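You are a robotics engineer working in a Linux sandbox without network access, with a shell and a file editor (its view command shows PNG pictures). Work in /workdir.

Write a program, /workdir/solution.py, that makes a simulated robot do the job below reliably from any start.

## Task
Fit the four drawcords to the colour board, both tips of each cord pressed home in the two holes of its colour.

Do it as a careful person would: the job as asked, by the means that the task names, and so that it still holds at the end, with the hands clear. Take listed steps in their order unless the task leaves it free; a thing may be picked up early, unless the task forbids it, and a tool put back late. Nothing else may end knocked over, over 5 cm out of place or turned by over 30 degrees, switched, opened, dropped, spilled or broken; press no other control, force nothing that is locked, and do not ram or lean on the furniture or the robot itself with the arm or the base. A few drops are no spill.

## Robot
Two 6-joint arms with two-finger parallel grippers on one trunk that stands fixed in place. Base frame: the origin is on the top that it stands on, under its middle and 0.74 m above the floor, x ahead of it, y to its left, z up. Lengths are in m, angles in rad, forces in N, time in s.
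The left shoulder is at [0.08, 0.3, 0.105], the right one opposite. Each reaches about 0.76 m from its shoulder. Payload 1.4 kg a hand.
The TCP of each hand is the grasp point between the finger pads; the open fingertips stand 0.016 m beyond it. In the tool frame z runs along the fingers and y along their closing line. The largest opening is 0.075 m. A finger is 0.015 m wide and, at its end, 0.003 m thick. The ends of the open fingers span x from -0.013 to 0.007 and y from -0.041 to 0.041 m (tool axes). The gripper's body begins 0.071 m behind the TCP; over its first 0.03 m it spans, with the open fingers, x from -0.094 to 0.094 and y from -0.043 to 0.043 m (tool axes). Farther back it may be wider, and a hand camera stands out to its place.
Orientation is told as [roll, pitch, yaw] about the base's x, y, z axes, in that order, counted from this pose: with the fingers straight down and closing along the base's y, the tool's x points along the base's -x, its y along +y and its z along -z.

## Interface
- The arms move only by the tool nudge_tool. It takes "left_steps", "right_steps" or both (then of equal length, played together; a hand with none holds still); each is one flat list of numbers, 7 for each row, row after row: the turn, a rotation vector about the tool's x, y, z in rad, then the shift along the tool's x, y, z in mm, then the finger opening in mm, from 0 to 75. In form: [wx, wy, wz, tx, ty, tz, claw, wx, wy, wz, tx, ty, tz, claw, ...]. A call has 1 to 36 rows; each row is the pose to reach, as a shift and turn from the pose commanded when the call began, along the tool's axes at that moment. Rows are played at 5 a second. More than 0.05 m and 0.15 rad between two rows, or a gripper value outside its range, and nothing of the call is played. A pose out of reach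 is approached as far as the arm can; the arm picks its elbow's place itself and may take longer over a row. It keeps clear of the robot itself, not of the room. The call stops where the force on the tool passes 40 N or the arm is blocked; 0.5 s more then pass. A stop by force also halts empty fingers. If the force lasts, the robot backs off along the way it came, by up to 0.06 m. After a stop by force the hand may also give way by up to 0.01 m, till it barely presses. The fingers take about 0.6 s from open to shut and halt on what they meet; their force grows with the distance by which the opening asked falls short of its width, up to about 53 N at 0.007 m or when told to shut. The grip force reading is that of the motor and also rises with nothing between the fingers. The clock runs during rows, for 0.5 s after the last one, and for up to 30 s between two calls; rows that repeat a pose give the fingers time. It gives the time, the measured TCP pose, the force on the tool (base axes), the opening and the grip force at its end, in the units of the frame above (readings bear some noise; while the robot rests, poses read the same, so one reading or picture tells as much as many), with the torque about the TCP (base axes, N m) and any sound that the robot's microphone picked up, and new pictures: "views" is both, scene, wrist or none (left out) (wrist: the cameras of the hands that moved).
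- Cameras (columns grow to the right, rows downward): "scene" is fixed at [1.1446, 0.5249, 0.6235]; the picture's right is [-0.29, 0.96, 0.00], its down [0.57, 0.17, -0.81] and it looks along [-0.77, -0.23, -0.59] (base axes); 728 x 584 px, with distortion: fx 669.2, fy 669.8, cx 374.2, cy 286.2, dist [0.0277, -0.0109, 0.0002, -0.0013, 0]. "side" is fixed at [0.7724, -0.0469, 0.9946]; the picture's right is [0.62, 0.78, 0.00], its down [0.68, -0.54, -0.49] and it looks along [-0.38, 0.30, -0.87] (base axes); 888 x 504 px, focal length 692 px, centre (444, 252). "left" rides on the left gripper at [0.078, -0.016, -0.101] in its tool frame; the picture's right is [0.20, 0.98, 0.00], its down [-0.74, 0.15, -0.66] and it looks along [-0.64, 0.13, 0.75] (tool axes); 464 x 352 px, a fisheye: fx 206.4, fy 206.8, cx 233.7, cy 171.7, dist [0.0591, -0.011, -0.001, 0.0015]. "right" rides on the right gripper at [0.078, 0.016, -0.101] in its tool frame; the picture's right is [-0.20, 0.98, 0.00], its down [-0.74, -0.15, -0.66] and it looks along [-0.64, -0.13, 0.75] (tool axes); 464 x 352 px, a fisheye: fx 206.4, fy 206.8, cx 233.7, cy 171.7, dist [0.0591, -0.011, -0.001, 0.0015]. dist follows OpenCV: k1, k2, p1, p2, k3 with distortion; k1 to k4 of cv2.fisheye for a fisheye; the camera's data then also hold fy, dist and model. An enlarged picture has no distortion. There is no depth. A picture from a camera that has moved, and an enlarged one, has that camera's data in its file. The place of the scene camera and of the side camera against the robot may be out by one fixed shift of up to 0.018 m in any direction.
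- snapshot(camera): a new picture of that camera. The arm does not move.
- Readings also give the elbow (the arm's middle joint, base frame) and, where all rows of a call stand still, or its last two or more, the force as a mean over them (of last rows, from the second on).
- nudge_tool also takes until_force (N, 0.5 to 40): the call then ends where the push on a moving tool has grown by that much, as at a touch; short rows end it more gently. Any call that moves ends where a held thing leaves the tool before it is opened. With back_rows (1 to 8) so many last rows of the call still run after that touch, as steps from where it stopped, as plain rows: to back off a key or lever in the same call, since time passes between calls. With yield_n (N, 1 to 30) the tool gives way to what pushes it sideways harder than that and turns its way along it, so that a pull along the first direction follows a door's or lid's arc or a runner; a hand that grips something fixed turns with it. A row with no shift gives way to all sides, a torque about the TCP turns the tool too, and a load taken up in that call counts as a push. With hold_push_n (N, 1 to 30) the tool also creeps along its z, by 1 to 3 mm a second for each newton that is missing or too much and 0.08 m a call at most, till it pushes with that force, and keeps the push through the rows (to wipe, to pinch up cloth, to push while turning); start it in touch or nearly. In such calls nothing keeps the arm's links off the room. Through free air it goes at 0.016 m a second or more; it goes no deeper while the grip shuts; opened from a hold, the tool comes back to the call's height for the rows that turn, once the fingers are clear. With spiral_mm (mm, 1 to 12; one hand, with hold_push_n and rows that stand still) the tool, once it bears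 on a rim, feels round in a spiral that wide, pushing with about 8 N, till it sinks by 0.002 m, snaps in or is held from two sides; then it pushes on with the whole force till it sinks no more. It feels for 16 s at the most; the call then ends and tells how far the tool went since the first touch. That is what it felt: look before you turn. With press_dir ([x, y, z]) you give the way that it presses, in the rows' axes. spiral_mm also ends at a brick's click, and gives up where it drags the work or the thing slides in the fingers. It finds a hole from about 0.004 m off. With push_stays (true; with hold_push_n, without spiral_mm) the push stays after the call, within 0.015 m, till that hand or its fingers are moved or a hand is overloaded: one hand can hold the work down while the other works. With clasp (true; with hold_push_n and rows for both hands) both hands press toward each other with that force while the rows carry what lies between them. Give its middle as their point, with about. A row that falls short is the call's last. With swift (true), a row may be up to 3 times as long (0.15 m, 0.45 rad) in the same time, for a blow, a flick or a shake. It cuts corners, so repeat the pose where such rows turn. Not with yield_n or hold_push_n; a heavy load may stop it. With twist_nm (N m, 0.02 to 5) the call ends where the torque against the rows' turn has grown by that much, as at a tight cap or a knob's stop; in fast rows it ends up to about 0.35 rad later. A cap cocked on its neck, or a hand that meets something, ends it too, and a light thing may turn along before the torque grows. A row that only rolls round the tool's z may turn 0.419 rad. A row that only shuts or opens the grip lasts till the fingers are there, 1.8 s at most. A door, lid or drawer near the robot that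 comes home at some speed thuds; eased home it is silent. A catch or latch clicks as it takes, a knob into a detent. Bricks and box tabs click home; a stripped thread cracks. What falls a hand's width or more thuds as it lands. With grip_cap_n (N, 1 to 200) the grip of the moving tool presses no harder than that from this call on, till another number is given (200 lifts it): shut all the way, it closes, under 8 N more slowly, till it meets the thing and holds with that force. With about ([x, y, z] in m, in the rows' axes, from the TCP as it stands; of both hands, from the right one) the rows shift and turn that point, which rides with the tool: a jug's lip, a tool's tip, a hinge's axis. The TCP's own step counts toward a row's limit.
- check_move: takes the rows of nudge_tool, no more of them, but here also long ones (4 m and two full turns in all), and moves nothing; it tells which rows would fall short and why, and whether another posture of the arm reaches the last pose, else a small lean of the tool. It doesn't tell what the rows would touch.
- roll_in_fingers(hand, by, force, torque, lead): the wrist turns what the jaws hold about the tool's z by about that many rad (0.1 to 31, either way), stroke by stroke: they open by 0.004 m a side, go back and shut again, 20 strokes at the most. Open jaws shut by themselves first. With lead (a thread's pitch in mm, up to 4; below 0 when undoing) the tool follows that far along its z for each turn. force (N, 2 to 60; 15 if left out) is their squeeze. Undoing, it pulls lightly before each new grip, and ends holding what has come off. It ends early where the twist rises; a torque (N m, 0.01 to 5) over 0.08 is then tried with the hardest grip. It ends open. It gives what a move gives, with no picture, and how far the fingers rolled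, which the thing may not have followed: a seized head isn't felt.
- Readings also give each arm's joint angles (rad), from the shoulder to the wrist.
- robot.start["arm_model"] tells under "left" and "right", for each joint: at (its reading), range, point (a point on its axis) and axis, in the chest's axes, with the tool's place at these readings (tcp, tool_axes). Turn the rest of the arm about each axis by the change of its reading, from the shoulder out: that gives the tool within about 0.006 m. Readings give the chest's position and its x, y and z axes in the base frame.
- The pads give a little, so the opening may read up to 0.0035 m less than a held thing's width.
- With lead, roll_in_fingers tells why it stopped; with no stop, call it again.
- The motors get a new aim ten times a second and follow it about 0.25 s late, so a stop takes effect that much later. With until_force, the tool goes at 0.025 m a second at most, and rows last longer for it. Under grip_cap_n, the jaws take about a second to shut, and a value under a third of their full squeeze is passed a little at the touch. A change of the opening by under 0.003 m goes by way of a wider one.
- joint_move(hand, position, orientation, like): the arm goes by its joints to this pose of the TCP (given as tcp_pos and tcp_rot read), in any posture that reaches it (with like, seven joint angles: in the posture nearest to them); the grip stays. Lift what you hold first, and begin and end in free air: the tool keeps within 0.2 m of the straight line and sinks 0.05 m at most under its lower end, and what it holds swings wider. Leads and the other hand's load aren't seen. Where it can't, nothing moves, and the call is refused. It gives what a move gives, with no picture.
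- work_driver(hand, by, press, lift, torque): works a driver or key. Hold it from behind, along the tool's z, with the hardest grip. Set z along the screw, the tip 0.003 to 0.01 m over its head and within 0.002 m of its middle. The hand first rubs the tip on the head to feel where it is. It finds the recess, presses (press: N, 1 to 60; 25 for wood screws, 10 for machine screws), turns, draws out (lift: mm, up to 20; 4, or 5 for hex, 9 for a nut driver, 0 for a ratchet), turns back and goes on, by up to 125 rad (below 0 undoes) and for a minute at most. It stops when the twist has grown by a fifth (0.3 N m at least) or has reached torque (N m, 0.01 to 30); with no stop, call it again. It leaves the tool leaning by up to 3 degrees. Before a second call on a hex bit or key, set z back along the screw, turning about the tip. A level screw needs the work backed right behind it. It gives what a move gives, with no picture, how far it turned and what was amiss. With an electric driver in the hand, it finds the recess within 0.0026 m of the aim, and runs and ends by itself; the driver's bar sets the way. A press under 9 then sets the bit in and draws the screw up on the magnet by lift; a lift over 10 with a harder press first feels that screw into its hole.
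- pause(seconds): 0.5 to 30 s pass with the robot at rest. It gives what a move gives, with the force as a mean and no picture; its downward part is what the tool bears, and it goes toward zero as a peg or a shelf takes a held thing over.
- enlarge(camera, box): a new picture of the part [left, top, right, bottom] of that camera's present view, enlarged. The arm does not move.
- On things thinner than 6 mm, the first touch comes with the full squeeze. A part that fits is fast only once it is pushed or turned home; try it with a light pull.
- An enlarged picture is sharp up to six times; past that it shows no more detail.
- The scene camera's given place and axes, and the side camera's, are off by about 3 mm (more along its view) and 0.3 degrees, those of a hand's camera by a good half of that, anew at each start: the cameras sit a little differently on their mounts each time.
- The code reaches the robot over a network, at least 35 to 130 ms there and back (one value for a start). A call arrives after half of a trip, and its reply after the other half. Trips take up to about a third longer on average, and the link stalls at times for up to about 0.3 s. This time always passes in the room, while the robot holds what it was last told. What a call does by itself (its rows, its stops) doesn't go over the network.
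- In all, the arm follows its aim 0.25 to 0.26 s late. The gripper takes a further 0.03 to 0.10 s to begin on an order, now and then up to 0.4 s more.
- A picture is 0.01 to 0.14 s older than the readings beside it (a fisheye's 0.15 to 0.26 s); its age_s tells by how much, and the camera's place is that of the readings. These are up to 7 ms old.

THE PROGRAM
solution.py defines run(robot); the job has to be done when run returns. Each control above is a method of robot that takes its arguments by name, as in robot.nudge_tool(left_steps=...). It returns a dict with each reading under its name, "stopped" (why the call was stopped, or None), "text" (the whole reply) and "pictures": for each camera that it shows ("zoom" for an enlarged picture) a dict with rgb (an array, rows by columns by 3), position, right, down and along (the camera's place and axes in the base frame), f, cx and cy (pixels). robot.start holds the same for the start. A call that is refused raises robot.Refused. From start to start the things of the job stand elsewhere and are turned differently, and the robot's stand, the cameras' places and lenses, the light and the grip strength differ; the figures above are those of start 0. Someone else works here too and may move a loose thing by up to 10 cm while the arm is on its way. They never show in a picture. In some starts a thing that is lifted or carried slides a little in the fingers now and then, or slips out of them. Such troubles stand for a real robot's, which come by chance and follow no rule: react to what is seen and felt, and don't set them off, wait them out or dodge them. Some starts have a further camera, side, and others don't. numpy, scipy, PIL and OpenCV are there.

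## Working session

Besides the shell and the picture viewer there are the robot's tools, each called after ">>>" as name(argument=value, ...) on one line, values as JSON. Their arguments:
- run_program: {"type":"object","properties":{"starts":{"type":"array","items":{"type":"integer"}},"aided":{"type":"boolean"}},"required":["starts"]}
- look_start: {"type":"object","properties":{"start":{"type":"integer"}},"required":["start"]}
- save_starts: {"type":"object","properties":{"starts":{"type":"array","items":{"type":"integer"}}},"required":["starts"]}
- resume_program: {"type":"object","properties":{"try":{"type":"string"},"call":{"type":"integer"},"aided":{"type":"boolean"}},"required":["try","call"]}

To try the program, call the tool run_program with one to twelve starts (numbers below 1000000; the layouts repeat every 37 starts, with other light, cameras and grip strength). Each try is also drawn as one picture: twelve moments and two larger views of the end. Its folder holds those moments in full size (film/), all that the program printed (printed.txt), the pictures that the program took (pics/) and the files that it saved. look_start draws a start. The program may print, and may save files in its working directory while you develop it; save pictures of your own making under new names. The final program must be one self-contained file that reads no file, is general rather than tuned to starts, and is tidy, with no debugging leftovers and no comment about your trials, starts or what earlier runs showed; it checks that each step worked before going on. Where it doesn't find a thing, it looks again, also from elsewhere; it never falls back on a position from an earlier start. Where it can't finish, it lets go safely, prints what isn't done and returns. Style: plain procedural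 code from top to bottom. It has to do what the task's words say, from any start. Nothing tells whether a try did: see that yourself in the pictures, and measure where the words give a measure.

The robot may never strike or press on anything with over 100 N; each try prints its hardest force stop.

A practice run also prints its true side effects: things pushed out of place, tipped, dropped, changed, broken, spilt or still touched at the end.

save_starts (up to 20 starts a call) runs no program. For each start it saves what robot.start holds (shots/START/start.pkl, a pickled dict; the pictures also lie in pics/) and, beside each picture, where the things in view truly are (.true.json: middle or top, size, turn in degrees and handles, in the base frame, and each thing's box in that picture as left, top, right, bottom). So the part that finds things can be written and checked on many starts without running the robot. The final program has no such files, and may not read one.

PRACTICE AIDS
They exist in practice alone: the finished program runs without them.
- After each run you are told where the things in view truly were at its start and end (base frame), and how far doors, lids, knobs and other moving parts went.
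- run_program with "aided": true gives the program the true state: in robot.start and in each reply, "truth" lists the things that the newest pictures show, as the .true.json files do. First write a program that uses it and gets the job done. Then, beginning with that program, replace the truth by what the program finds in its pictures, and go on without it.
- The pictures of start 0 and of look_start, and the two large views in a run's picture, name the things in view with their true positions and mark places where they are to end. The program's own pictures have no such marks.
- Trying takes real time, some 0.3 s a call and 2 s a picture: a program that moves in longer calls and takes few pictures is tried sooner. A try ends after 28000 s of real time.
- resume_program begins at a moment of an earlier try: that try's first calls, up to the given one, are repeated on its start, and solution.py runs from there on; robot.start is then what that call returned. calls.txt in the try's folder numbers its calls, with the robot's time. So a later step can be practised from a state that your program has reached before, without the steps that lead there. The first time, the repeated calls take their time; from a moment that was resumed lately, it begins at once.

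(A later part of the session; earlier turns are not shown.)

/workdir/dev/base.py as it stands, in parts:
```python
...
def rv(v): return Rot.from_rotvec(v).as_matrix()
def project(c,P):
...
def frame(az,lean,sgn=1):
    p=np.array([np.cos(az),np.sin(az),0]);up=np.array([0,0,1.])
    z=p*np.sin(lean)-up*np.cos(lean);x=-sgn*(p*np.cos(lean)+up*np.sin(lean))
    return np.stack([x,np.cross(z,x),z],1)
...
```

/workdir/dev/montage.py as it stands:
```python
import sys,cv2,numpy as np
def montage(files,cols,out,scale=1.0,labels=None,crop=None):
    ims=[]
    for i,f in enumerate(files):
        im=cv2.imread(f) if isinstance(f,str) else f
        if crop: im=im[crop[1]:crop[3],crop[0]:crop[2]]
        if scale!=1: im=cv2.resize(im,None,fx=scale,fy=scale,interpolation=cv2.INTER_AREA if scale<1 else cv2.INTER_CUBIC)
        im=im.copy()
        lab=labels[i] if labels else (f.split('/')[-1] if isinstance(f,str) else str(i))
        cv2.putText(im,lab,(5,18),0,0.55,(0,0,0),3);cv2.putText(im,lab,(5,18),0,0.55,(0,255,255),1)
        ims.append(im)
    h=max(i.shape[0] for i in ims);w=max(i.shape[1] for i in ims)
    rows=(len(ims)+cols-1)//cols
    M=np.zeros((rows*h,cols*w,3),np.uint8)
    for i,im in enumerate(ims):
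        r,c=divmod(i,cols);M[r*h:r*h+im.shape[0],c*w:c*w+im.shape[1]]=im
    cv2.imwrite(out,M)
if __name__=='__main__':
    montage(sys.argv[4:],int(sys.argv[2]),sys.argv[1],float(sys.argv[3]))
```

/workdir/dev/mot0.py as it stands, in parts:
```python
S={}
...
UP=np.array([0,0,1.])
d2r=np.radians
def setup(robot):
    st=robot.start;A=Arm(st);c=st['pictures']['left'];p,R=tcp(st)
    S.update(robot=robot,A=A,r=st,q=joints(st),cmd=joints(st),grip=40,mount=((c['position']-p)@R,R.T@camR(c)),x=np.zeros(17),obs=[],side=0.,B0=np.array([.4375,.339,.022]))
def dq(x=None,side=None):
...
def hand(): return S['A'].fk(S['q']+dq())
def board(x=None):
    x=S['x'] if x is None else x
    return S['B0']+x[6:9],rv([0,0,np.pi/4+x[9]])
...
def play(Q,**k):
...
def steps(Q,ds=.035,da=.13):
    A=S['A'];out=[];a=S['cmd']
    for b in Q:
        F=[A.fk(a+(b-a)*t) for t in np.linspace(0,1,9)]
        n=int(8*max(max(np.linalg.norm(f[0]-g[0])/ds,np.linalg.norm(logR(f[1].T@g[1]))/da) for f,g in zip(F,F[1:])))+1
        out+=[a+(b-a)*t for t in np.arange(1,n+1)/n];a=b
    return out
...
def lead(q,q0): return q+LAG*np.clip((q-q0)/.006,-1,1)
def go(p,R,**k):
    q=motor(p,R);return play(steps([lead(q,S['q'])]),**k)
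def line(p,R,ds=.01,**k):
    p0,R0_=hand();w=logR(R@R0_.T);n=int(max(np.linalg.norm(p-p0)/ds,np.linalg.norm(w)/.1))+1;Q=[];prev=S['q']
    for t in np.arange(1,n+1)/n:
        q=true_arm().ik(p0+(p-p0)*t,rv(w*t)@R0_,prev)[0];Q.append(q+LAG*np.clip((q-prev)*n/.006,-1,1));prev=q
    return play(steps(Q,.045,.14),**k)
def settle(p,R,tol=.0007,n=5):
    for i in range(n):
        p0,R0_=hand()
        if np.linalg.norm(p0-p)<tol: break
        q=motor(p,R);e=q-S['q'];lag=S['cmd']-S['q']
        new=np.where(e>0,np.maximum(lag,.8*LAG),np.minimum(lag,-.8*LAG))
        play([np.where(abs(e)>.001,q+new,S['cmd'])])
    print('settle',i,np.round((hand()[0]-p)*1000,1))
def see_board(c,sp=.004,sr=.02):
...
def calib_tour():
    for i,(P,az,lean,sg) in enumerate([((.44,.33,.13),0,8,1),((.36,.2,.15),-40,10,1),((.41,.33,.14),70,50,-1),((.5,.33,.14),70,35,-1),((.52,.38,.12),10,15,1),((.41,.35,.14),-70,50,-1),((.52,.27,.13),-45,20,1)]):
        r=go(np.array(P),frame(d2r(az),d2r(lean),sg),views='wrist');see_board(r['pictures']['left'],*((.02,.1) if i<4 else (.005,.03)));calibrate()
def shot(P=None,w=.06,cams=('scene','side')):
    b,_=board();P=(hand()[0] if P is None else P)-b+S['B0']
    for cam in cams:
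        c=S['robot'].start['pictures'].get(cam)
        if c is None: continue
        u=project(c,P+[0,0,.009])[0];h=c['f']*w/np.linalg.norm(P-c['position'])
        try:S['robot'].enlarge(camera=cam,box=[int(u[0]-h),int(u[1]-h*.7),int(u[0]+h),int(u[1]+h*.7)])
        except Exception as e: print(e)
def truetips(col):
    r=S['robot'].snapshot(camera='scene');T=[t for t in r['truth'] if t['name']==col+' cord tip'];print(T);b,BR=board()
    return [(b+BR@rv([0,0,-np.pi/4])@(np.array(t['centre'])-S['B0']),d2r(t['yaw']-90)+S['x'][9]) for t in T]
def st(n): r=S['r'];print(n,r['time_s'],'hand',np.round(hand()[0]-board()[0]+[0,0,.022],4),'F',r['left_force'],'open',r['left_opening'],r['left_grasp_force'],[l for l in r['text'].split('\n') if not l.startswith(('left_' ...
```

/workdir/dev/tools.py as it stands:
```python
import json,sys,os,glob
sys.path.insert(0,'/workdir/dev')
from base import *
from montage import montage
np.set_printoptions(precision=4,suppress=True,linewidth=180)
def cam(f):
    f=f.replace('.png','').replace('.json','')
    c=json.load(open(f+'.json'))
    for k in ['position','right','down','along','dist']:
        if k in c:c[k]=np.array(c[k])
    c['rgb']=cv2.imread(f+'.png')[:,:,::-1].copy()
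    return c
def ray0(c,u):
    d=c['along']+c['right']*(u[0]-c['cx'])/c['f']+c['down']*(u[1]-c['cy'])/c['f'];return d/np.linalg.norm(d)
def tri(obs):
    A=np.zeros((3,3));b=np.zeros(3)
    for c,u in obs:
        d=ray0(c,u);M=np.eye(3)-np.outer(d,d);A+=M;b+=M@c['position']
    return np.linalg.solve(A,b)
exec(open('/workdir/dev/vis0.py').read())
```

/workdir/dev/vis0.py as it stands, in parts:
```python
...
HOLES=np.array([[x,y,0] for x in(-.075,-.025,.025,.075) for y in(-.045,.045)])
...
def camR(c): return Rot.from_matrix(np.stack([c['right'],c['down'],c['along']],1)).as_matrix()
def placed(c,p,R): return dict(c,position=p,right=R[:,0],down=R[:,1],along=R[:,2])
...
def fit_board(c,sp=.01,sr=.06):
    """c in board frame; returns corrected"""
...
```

View /workdir/viz/m1.png

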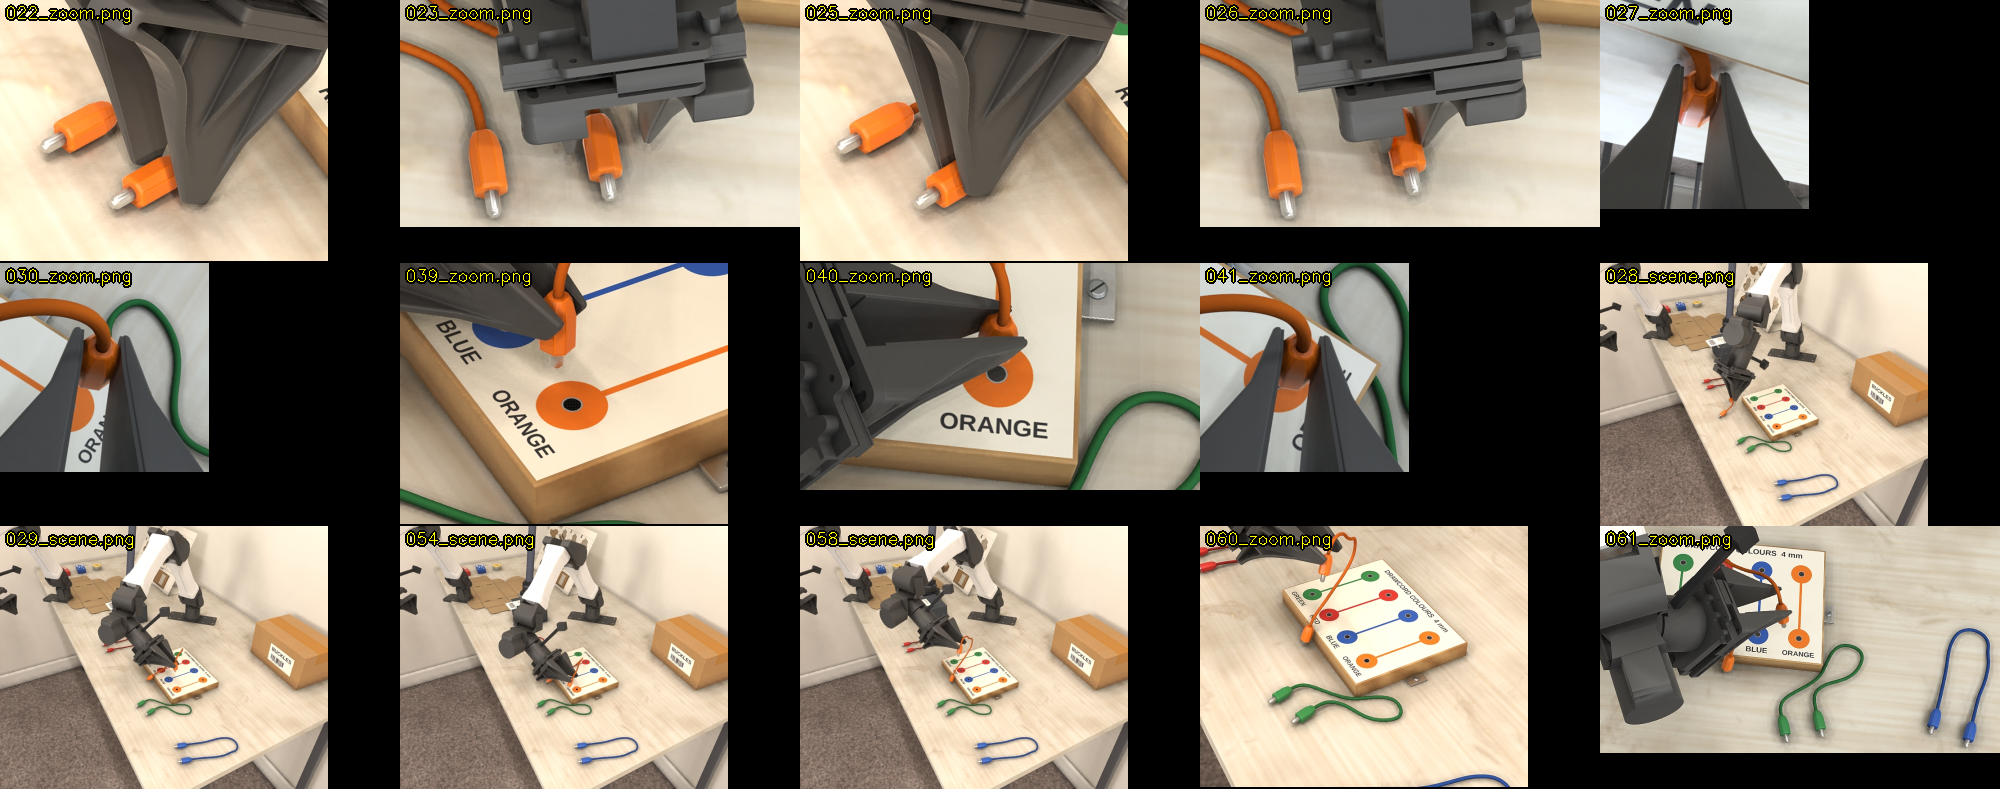

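```bash
cd /workdir; R=$(ls -d runs/* | tail -1); python3 - <<E
import sys;sys.path.insert(0,'dev')
from tools import *
P='$R/pics/'
ims=[cv2.resize(cv2.imread(P+f+'.png')[130:400,200:500],None,fx=2.1,fy=2.1,interpolation=cv2.INTER_CUBIC) for f in ['028_scene','029_scene','054_scene']]
ims+=[cv2.imread(P+f+'.png')[:560,:630] for f in ['060_zoom']]+[cv2.resize(cv2.imread(P+f+'.png'),None,fx=1.35,fy=1.35) for f in ['029_left','054_left']]
montage(ims,3,'viz/m1.png')
E
```

```text
(no output)
```

View /workdir/viz/m1.png

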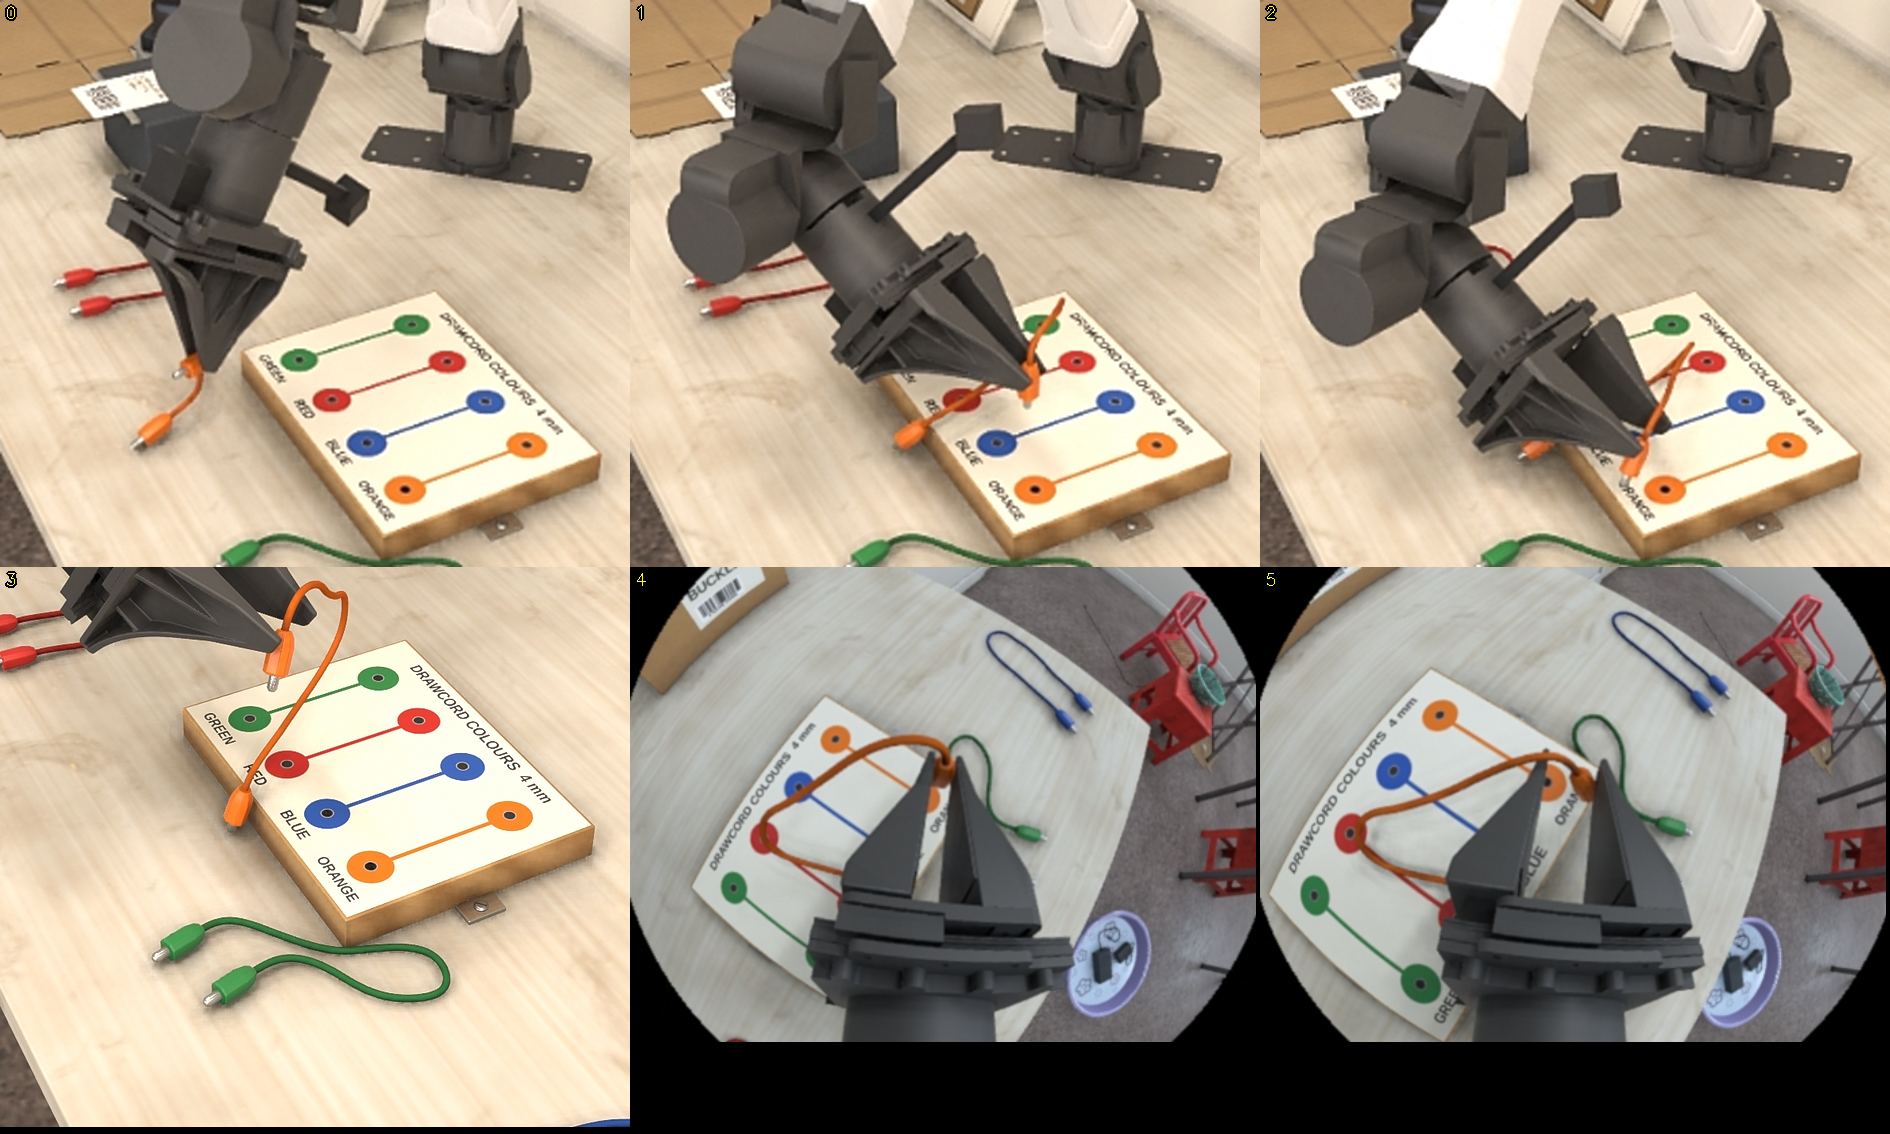

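```bash
cd /workdir; python3 - <<'E'
s=open('dev/mot0.py').read()
s=s.replace("return play(steps([lead(q,S['q'])]),**k)","return play(steps([lead(q,S['q'])]*3),**k)")
s=s.replace("((.44,.33,.13),0,8,1),((.36,.2,.15),-40,10,1),((.41,.33,.14),70,50,-1),((.5,.33,.14),70,35,-1),((.52,.38,.12),10,15,1),((.41,.35,.14),-70,50,-1),((.52,.27,.13),-45,20,1)","((.44,.33,.13),0,8,1),((.36,.2,.15),-40,10,1),((.41,.33,.14),70,50,-1),((.5,.33,.14),70,35,-1),((.52,.38,.12),10,15,1),((.41,.35,.14),-70,50,-1),((.5,.29,.13),-45,15,1)")
s=s.replace("try:S['robot'].enlarge(camera=cam,box=[int(u[0]-h),int(u[1]-h*.7),int(u[0]+h),int(u[1]+h*.7)])","try:S.setdefault('shots',[]).append((S['robot'].enlarge(camera=cam,box=[int(u[0]-h),int(u[1]-h*.7),int(u[0]+h),int(u[1]+h*.7)])['pictures']['zoom'],hand(),board(),S['r']['left_opening'],cam))")
open('dev/mot0.py','w').write(s)
E
cat > dev/e4.py <<'E'
def run(robot):
    setup(robot);calib_tour();S['grip']=12
    for P,az,lean,sg in [((.36,.5),90,55,-1),((.36,.5),90,45,-1),((.36,.5),90,65,-1),((.43,.1),-45,35,1),((.43,.1),-45,45,1),((.43,.1),-45,0,1)]:
        R=frame(d2r(az),d2r(lean),sg);z0=board()[0][2]-.022;P=np.array([*P,z0])+[board()[0][0]-.4375,0,0]
        if lean==55: P[:2]=[.33,.50]
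        go(P+UP*.14,R);line(P+UP*.09,R);st((az,lean,sg))
        line(P+UP*.0,R,.005,until_force=10);st('touch');shot(hand()[0]-R[:,2]*.05,.12);line(P+UP*.14,R)
    pickle.dump((S['shots'],robot.start,S['obs']),open('log.pkl','wb'))
E
cat dev/base.py dev/vis0.py dev/mot0.py dev/e4.py > solution.py
```

```text
(no output)
```

>>> run_program(starts=[0])

```text
start 0: the program ran to its end; ended at 87 s after 43 calls; force stops 0; side effects: none; picture: runs/008_start0/film.png
truly, at the start (base frame, m): green drawcord middle [0.575, 0.359, 0.003]; green cord tip middle [0.593, 0.276, 0.006], turned 60.0 degrees; green cord tip middle [0.614, 0.313, 0.006], turned 60.0 degrees; red drawcord middle [0.31, 0.123, 0.003]; red cord tip middle [0.349, 0.049, 0.006], turned 43.0 degrees; red cord tip middle [0.38, 0.077, 0.006], turned 43.0 degrees; blue drawcord middle [0.674, 0.5, 0.003]; blue cord tip middle [0.695, 0.419, 0.006], turned 29.0 degrees; blue cord tip middle [0.732, 0.44, 0.006], turned 29.0 degrees; orange drawcord middle [0.426, 0.201, 0.003]; orange cord tip middle [0.49, 0.183, 0.006], turned 60.0 degrees; orange cord tip middle [0.511, 0.219, 0.006], turned 60.0 degrees; mailer right front ear middle [0.107, -0.21, 0.002], turned to -0.0 degrees (shut 90.0, open 0.0); label middle [0.168, 0.023, 0.075], turned 45.0 degrees; label feeder middle [0.141, 0.05, 0.038], turned 45.0 degrees; mailer right inner wall middle [0.098, -0.1, 0.002], turned to 0.0 degrees (shut 90.0, open 0.0)
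truly, at the end (base frame, m): green drawcord middle [0.575, 0.359, 0.003]; green cord tip middle [0.593, 0.276, 0.006], turned 60.0 degrees; green cord tip middle [0.614, 0.313, 0.006], turned 60.0 degrees; red drawcord middle [0.31, 0.123, 0.003]; red cord tip middle [0.349, 0.049, 0.006], turned 43.0 degrees; red cord tip middle [0.38, 0.077, 0.006], turned 43.0 degrees; blue drawcord middle [0.674, 0.5, 0.003]; blue cord tip middle [0.695, 0.419, 0.006], turned 29.0 degrees; blue cord tip middle [0.732, 0.44, 0.006], turned 29.0 degrees; orange drawcord middle [0.426, 0.201, 0.003]; orange cord tip middle [0.49, 0.183, 0.006], turned 60.0 degrees; orange cord tip middle [0.511, 0.219, 0.006], turned 60.0 degrees; label middle [0.168, 0.023, 0.075], turned 45.0 degrees; mailer right front ear middle [0.107, -0.21, 0.002], turned to -0.0 degrees (shut 90.0, open 0.0); label feeder middle [0.141, 0.05, 0.038], turned 45.0 degrees; mailer right inner wall middle [0.098, -0.1, 0.002], turned to 0.0 degrees (shut 90.0, open 0.0)
truly, parts that move: mailer right front ear turns from 90 (shut) to 0 (open) degrees: -0 at the start, -0 to -0 on the way, -0 at the end; mailer right inner wall turns from 90 (shut) to 0 (open) degrees: 0 at the start, 0 to 0 on the way, 0 at the end; mailer right wall top turns from 90 (shut) to 0 (open) degrees: 0 at the start, 0 to 0 on the way, 0 at the end; mailer front wall turns from 90 (shut) to 0 (open) degrees: 0 at the start, 0 to 0 on the way, 0 at the end
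0.1648  0.088 ] F [0.6, 0.1, 2.0] open 0.0122 0.0 []
stopped stopped in row 11 (left hand): the force on the tool changed by as much as was asked; the commanded pose now lies on the row's line, as far along as the tool got
touch 40.6 hand [-0.0798  0.164   0.0492] F [1.9, -0.3, 0.5] open 0.0122 0.1 ["stopped in row 11 (left hand): the force on the tool changed by as much as was asked; the commanded pose now lies on the row's line, as far along as the tool got"]
(90, 65, -1) 46.6 hand [-0.0799  0.1645  0.0881] F [-0.2, 0.0, 1.5] open 0.0122 0.1 []
stopped stopped in row 5 (left hand): the force on the tool changed by as much as was asked; the commanded pose now lies on the row's line, as far along as the tool got
touch 48.2 hand [-0.0825  0.1651  0.0777] F [0.3, -0.5, 0.3] open 0.0122 0.2 ["stopped in row 5 (left hand): the force on the tool changed by as much as was asked; the commanded pose now lies on the row's line, as far along as the tool got"]
(-45, 35, 1) 56.5 hand [-0.0088 -0.2348  0.0918] F [0.7, -0.9, 2.0] open 0.0122 0.1 []
stopped stopped in row 19 (left hand): the force on the tool changed by as much as was asked; the commanded pose now lies on the row's line, as far along as the tool got
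touch 60.9 hand [-0.0114 -0.2367  0.0172] F [-0.2, 0.7, 0.1] open 0.0122 0.1 ["stopped in row 19 (left hand): the force on the tool changed by as much as was asked; the commanded pose now lies on the row's line, as far along as the tool got"]
(-45, 45, 1) 67.3 hand [-0.0094 -0.2368  0.0888] F [-0.7, -0.7, 3.1] open 0.0122 0.1 []
stopped stopped in row 18 (left hand): the force on the tool changed by as much as was asked; the commanded pose now lies on the row's line, as far along as the tool got
touch 71.5 hand [-0.0099 -0.2366  0.0166] F [-0.3, -0.4, -1.2] open 0.0122 0.0 ["stopped in row 18 (left hand): the force on the tool changed by as much as was asked; the commanded pose now lies on the row's line, as far along as the tool got"]
out of reach 0.05936620160218196
(-45, 0, 1) 79.6 hand [ 0.0572 -0.2699  0.0968] F [3.8, -1.4, 2.1] open 0.0122 0.1 []
stopped stopped in row 17 (left hand): the force on the tool changed by as much as was asked; the commanded pose now lies on the row's line, as far along as the tool got
touch 83.6 hand [ 0.0165 -0.2472  0.0415] F [-3.8, 1.8, -1.0] open 0.0122 0.0 ["stopped in row 17 (left hand): the force on the tool changed by as much as was asked; the commanded pose now lies on the row's line, as far along as the tool got"]
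```

```bash
cd /workdir; R=$(ls -d runs/* | tail -1); echo $R; head -21 $R/printed.txt | cut -c1-250; python3 dev/montage.py viz/m1.png 4 0.55 $R/pics/0*_zoom.png
```

```text
runs/008_start0
board [38  0 38 39 39 39 39 39] [ -9.6  -0.1  -4.7 -74.3 -54.5  83.3]
cal 1.8 [ -1.5 -10.   -8.1 -71.7 -13.1  51.2  19.8  -1.9   2.3 -33.4   0.1   0.
  -0.    0.1  -0.4  -0.2   0.2]
board [38 39 39 39 40 40 28 39] [  0.5   4.6   1.3   0.  -10.3   8.2]
cal 7.3 [ -0.6   1.2 -13.1 -84.4  -5.1  78.4  22.3  -3.   -1.3  -9.3   1.3   0.6
  -0.3  -1.8   3.3  -0.7  -4. ]
board [11 17  0 39 39 39 39 39] [-1.8 -0.4 -2.8 -2.8  4.8 -1. ]
cal 8.9 [ -0.6  -1.  -15.6 -77.3  -7.7  79.4  22.4  -3.1   2.2  -8.5  -0.3   0.9
  -1.9  -4.4   1.2  -0.8  -4.6]
board [15 39 34 39 39 39 39 39] [ 0.7 -0.8 -0.6  0.9  4.5  2.1]
cal 11.4 [ -0.5   0.8 -11.8 -80.6  -7.8  80.6  22.4  -2.9   0.7  -7.8  -0.    1.2
  -1.6  -4.6  -0.7  -0.9  -4.4]
board [ 0  0 25  0 38 32 39 39] [-1.1  0.5 -1.   0.9  2.6 -0.7]
cal 14.9 [ -0.6   6.9 -21.2 -77.5  -8.8  79.5  23.6  -3.3   1.5  -9.1   0.4   0.8
  -2.2  -5.    0.4  -0.8  -5.1]
board [38 23 38 39 39  0 39 20] [-1.  -0.8  0.2 -3.7 -2.3 -3.8]
cal 18.2 [ -0.6   4.7 -19.5 -78.   -9.5  78.   23.4  -3.    1.3  -9.7   0.4   0.9
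  -1.6  -5.5   1.4  -0.8  -5.3]
board [38  0 38  0 39  0 39 26] [ 0.3  0.8  0.1 -4.1  6.5 -1.3]
cal 23.0 [ -0.6   5.2 -20.8 -76.6  -9.6  78.7  23.5  -3.    1.4  -9.    0.4   1.
  -1.5  -4.7   0.7  -0.9  -5.4]
```

View /workdir/viz/m1.png

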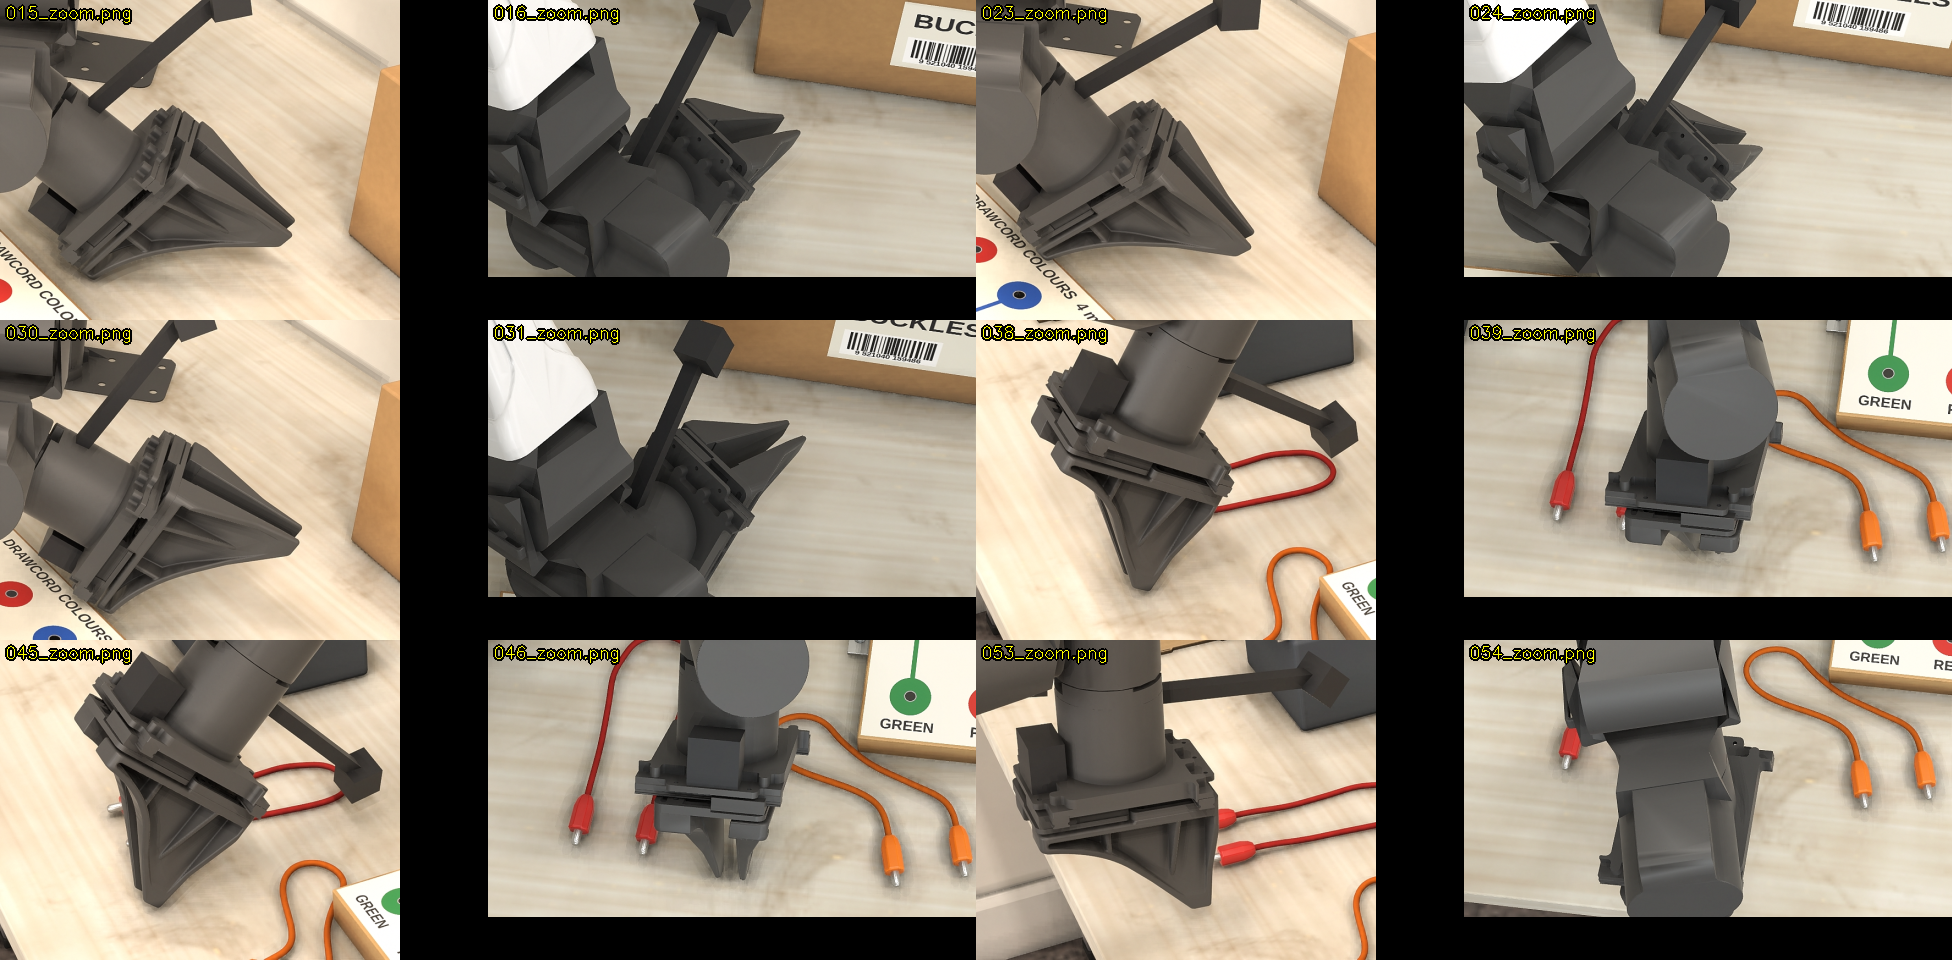

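```bash
cd /workdir; R=$(ls -d runs/* | tail -1); grep touch $R/printed.txt | cut -c1-80; python3 - <<E
import sys;sys.path.insert(0,'dev')
from tools import *
shots,st,obs=pickle.load(open('$R/log.pkl','rb'))
ims=[]
for i in [0,8]:
    z,(p,R),(b,BR),op,name=shots[i]
    c=st['pictures'][name];Bp=np.array([.4375,.339,.022]);B=rv([0,0,np.pi/4])
    f=fit_board(placed(c,(c['position']-Bp)@B,B.T@camR(c)),.02,.005)
    z=placed(z,b+BR@f['p'],BR@f['R'])
    sg=np.sign((z['position']-p)@R[:,1])
    X,Z=np.meshgrid(np.arange(-.11,.12,.00025),np.arange(-.15,.03,.00025))
    W=p+np.stack([X,0*X+sg*(op/2+.002),Z],-1)@R.T
    u=project(z,W.reshape(-1,3)).reshape(*X.shape,2).astype(np.float32)
    im=cv2.remap(z['rgb'][:,:,::-1],u[...,0],u[...,1],cv2.INTER_LINEAR)
    for k in range(-10,12):
        x=int((k*.01+.11)/.00025);cv2.line(im,(x,0),(x,719),(255,0,0) if k==0 else (0,200,0),1) if k%2==0 else 0;cv2.putText(im,str(k*10),(x,712),0,.35,(0,0,255))
    for k in range(-14,3,2):
        y=int((k*.01+.15)/.00025);cv2.line(im,(0,y),(919,y),(255,0,0) if k==0 else (0,200,0),1);cv2.putText(im,str(k*10),(0,y),0,.35,(0,0,255))
    ims.append(im)
montage(ims,2,'viz/m1.png')
E
cat > dev/e4.py <<'E'
def run(robot):
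    setup(robot);calib_tour();S['grip']=12
    for P,az,lean,sg in [((.45,.09),-45,50,1),((.45,.09),-45,55,1),((.45,.09),-45,60,1),((.45,.09),-45,70,1),((.33,.53),90,35,-1),((.33,.53),90,40,-1),((.33,.53),90,45,-1)]:
        R=frame(d2r(az),d2r(lean),sg);z0=board()[0][2]-.022;P=np.array([*P,z0])+[board()[0][0]-.4375,0,0]
        go(P+UP*.14,R);line(P+UP*.07,R)
        line(P+UP*.0,R,.005,until_force=10);print(az,lean,sg,np.round(hand()[0]-board()[0]+[0,0,.022],4),np.degrees(np.arccos(-hand()[1][2,2])));shot(hand()[0]-R[:,2]*.05,.12,['scene']);line(P+UP*.14,R)
E
cat dev/base.py dev/vis0.py dev/mot0.py dev/e4.py > solution.py
```

```text
touch 31.9 hand [-0.1329  0.1626  0.0456] F [2.0, -0.3, 0.8] open 0.0123 0.4 ["s
touch 40.6 hand [-0.0798  0.164   0.0492] F [1.9, -0.3, 0.5] open 0.0122 0.1 ["s
touch 48.2 hand [-0.0825  0.1651  0.0777] F [0.3, -0.5, 0.3] open 0.0122 0.2 ["s
touch 60.9 hand [-0.0114 -0.2367  0.0172] F [-0.2, 0.7, 0.1] open 0.0122 0.1 ["s
touch 71.5 hand [-0.0099 -0.2366  0.0166] F [-0.3, -0.4, -1.2] open 0.0122 0.0 [
touch 83.6 hand [ 0.0165 -0.2472  0.0415] F [-3.8, 1.8, -1.0] open 0.0122 0.0 ["
```

View /workdir/viz/m1.png

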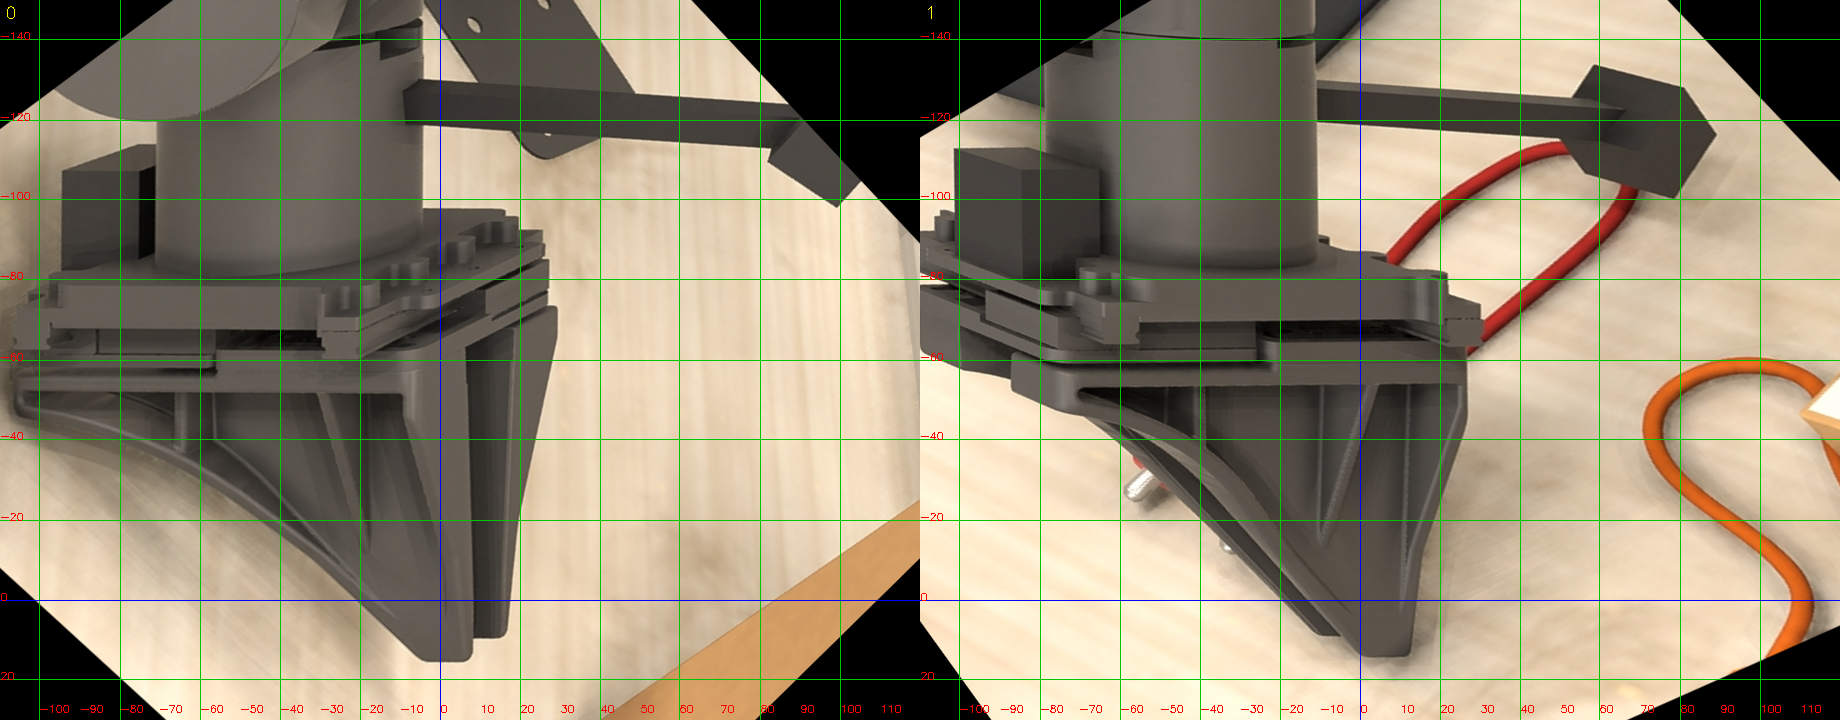

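>>> run_program(starts=[0])

```text
start 0: the program ran to its end; ended at 94 s after 42 calls; force stops 0; side effects: none; picture: runs/009_start0/film.png
truly, at the start (base frame, m): green drawcord middle [0.575, 0.359, 0.003]; green cord tip middle [0.593, 0.276, 0.006], turned 60.0 degrees; green cord tip middle [0.614, 0.313, 0.006], turned 60.0 degrees; red drawcord middle [0.31, 0.123, 0.003]; red cord tip middle [0.349, 0.049, 0.006], turned 43.0 degrees; red cord tip middle [0.38, 0.077, 0.006], turned 43.0 degrees; blue drawcord middle [0.674, 0.5, 0.003]; blue cord tip middle [0.695, 0.419, 0.006], turned 29.0 degrees; blue cord tip middle [0.732, 0.44, 0.006], turned 29.0 degrees; orange drawcord middle [0.426, 0.201, 0.003]; orange cord tip middle [0.49, 0.183, 0.006], turned 60.0 degrees; orange cord tip middle [0.511, 0.219, 0.006], turned 60.0 degrees; mailer right front ear middle [0.107, -0.21, 0.002], turned to -0.0 degrees (shut 90.0, open 0.0); label middle [0.168, 0.023, 0.075], turned 45.0 degrees; label feeder middle [0.141, 0.05, 0.038], turned 45.0 degrees; mailer right inner wall middle [0.098, -0.1, 0.002], turned to 0.0 degrees (shut 90.0, open 0.0)
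truly, at the end (base frame, m): green drawcord middle [0.575, 0.359, 0.003]; green cord tip middle [0.593, 0.276, 0.006], turned 60.0 degrees; green cord tip middle [0.614, 0.313, 0.006], turned 60.0 degrees; red drawcord middle [0.31, 0.123, 0.003]; red cord tip middle [0.349, 0.049, 0.006], turned 43.0 degrees; red cord tip middle [0.38, 0.077, 0.006], turned 43.0 degrees; blue drawcord middle [0.674, 0.5, 0.003]; blue cord tip middle [0.695, 0.419, 0.006], turned 29.0 degrees; blue cord tip middle [0.732, 0.44, 0.006], turned 29.0 degrees; orange drawcord middle [0.426, 0.201, 0.003]; orange cord tip middle [0.49, 0.183, 0.006], turned 60.0 degrees; orange cord tip middle [0.511, 0.219, 0.006], turned 60.0 degrees; stock carton middle [0.272, 0.675, 0.06], turned 41.0 degrees; mailer right front ear middle [0.107, -0.21, 0.002], turned to -0.0 degrees (shut 90.0, open 0.0); mailer right inner wall middle [0.098, -0.1, 0.002], turned to 0.0 degrees (shut 90.0, open 0.0); mailer right wall top middle [0.076, -0.122, 0.002], turned to 0.0 degrees (shut 90.0, open 0.0)
truly, parts that move: mailer right front ear turns from 90 (shut) to 0 (open) degrees: -0 at the start, -0 to -0 on the way, -0 at the end; mailer right inner wall turns from 90 (shut) to 0 (open) degrees: 0 at the start, 0 to 0 on the way, 0 at the end; mailer right wall top turns from 90 (shut) to 0 (open) degrees: 0 at the start, 0 to 0 on the way, 0 at the end; mailer front wall turns from 90 (shut) to 0 (open) degrees: 0 at the start, 0 to 0 on the way, 0 at the end
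 -11.8   0.8   0.3
  -0.2  -2.5   3.6  -0.5  -2.9]
board [12 15  0 36 39 39 39 39] [-1.7 -0.3 -1.5 -5.9  3.6 -1.1]
cal 8.6 [ -0.6  -5.6  -7.3 -80.5  -9.2  78.2  21.3  -2.5   1.   -8.9   0.1   1.1
  -1.4  -5.    2.   -0.9  -3.5]
board [12 39 32 39 39 39 39 39] [-0.1 -0.6 -0.5  0.4  4.2  2. ]
cal 10.3 [ -0.5  -4.1  -5.6 -81.4  -8.5  80.4  21.6  -2.1  -0.2  -7.2  -0.1   1.6
  -0.8  -4.7  -0.2  -1.1  -3.6]
board [ 0  0 24  0 38 30 39 39] [-1.1  1.1 -1.6 -0.8  0.7 -0.9]
cal 14.8 [ -0.6   5.  -18.3 -78.4  -9.3  79.1  23.5  -2.7   0.5  -8.5   0.4   1.2
  -1.4  -4.9   0.5  -1.   -4.4]
board [38 17 39 39 39  0 39 16] [ 0.8  0.3 -0.9 -2.5 -3.2 -2.5]
cal 17.4 [ -0.6   4.6 -23.  -74.3  -8.7  78.5  23.4  -2.9   2.2  -8.7   0.3   0.8
  -1.8  -4.5   0.9  -0.8  -4.7]
board [38  0 38  0 39  0 39 24] [-0.1 -0.  -0.3 -3.2  5.9 -2.5]
cal 21.2 [ -0.5   5.5 -24.5 -73.1  -8.7  79.6  23.6  -2.8   2.   -7.2   0.2   1.
  -1.4  -3.6   0.3  -0.8  -4.3]
stopped stopped in row 14 (left hand): the force on the tool changed by as much as was asked; the commanded pose now lies on the row's line, as far along as the tool got
-45 50 1 [ 0.0129 -0.2499  0.0168] 50.896695947987084
stopped stopped in row 12 (left hand): the force on the tool changed by as much as was asked; the commanded pose now lies on the row's line, as far along as the tool got
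-45 55 1 [ 0.0083 -0.2452  0.0163] 53.62083997338038
stopped stopped in row 9 (left hand): the force on the tool changed by as much as was asked; the commanded pose now lies on the row's line, as far along as the tool got
-45 60 1 [ 0.0106 -0.2436  0.034 ] 60.24049835628856
stopped stopped in row 5 (left hand): the force on the tool changed by as much as was asked; the commanded pose now lies on the row's line, as far along as the tool got
-45 70 1 [ 0.008  -0.2472  0.0545] 68.58661275465998
stopped stopped in row 14 (left hand): the force on the tool changed by as much as was asked; the commanded pose now lies on the row's line, as far along as the tool got
90 35 -1 [-0.1088  0.1949  0.0174] 37.622482058498086
stopped stopped in row 13 (left hand): the force on the tool changed by as much as was asked; the commanded pose now lies on the row's line, as far along as the tool got
90 40 -1 [-0.1099  0.1942  0.0178] 39.34286595498987
stopped stopped in row 11 (left hand): the force on the tool changed by as much as was asked; the commanded pose now lies on the row's line, as far along as the tool got
90 45 -1 [-0.1087  0.1921  0.0283] 45.11466588367079
```

```bash
cd /workdir; cat >> dev/mot0.py <<'E'
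def pick(c,az,lean,along=.022):
    e=np.array([np.cos(az),np.sin(az),0]);R=frame(az,d2r(lean));S['grip']=26
    h=.016*np.cos(d2r(lean))+.007*np.sin(d2r(lean))
    G=c+e*(.007-along)+UP*(h-.006+.001)
    go(G+UP*.05,R);line(G+UP*.012,R);settle(G+UP*.012,R,.001)
    line(G,R,.005);st('down')
    S['grip']=0;play([S['cmd']]*4);st('grip');shot()
    p,Rh=hand();pin=(c+.016*e-p)@Rh;pin[1]=0;ax=e@Rh;print('pin',pin,'angle',np.degrees(np.arctan2(-ax[0],ax[2])))
    line(G+UP*.08,R);return pin
E
cat > dev/e3.py <<'E'
def run(robot):
    setup(robot);calib_tour()
    c,az=truetips('red')[0];pin=pick(c,az,50)
    b,BR=board();H=b+BR@HOLES[3];R=frame(d2r(100),d2r(39),-1);P=H-R@pin
    go(P+UP*.05,R,views='both');st('over');shot(H,.16,['scene'])
    line(P+UP*.006,R);settle(P+UP*.006,R);see_board(robot.snapshot(camera='left')['pictures']['left']);shot(H,.03);robot.enlarge(camera='left',box=[190,110,280,200])
    for z in(.001,-.003,-.008,-.013,-.018):
        line(P+UP*z,R,.003);st(z);print(np.round((hand()[0]-P)*1000,1));shot(H,.03,cams=['scene'])
    truetips('red');line(hand()[0],R)
    S['grip']=22;play([S['cmd']]*4,views='both');st('open');shot(H,.16,['scene'])
    line(hand()[0]-R[:,2]*.05,R);line(hand()[0]+UP*.1,R,views='both');truetips('red');shot(H,.16)
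E
cat dev/base.py dev/vis0.py dev/mot0.py dev/e3.py > solution.py
```

```text
(no output)
```

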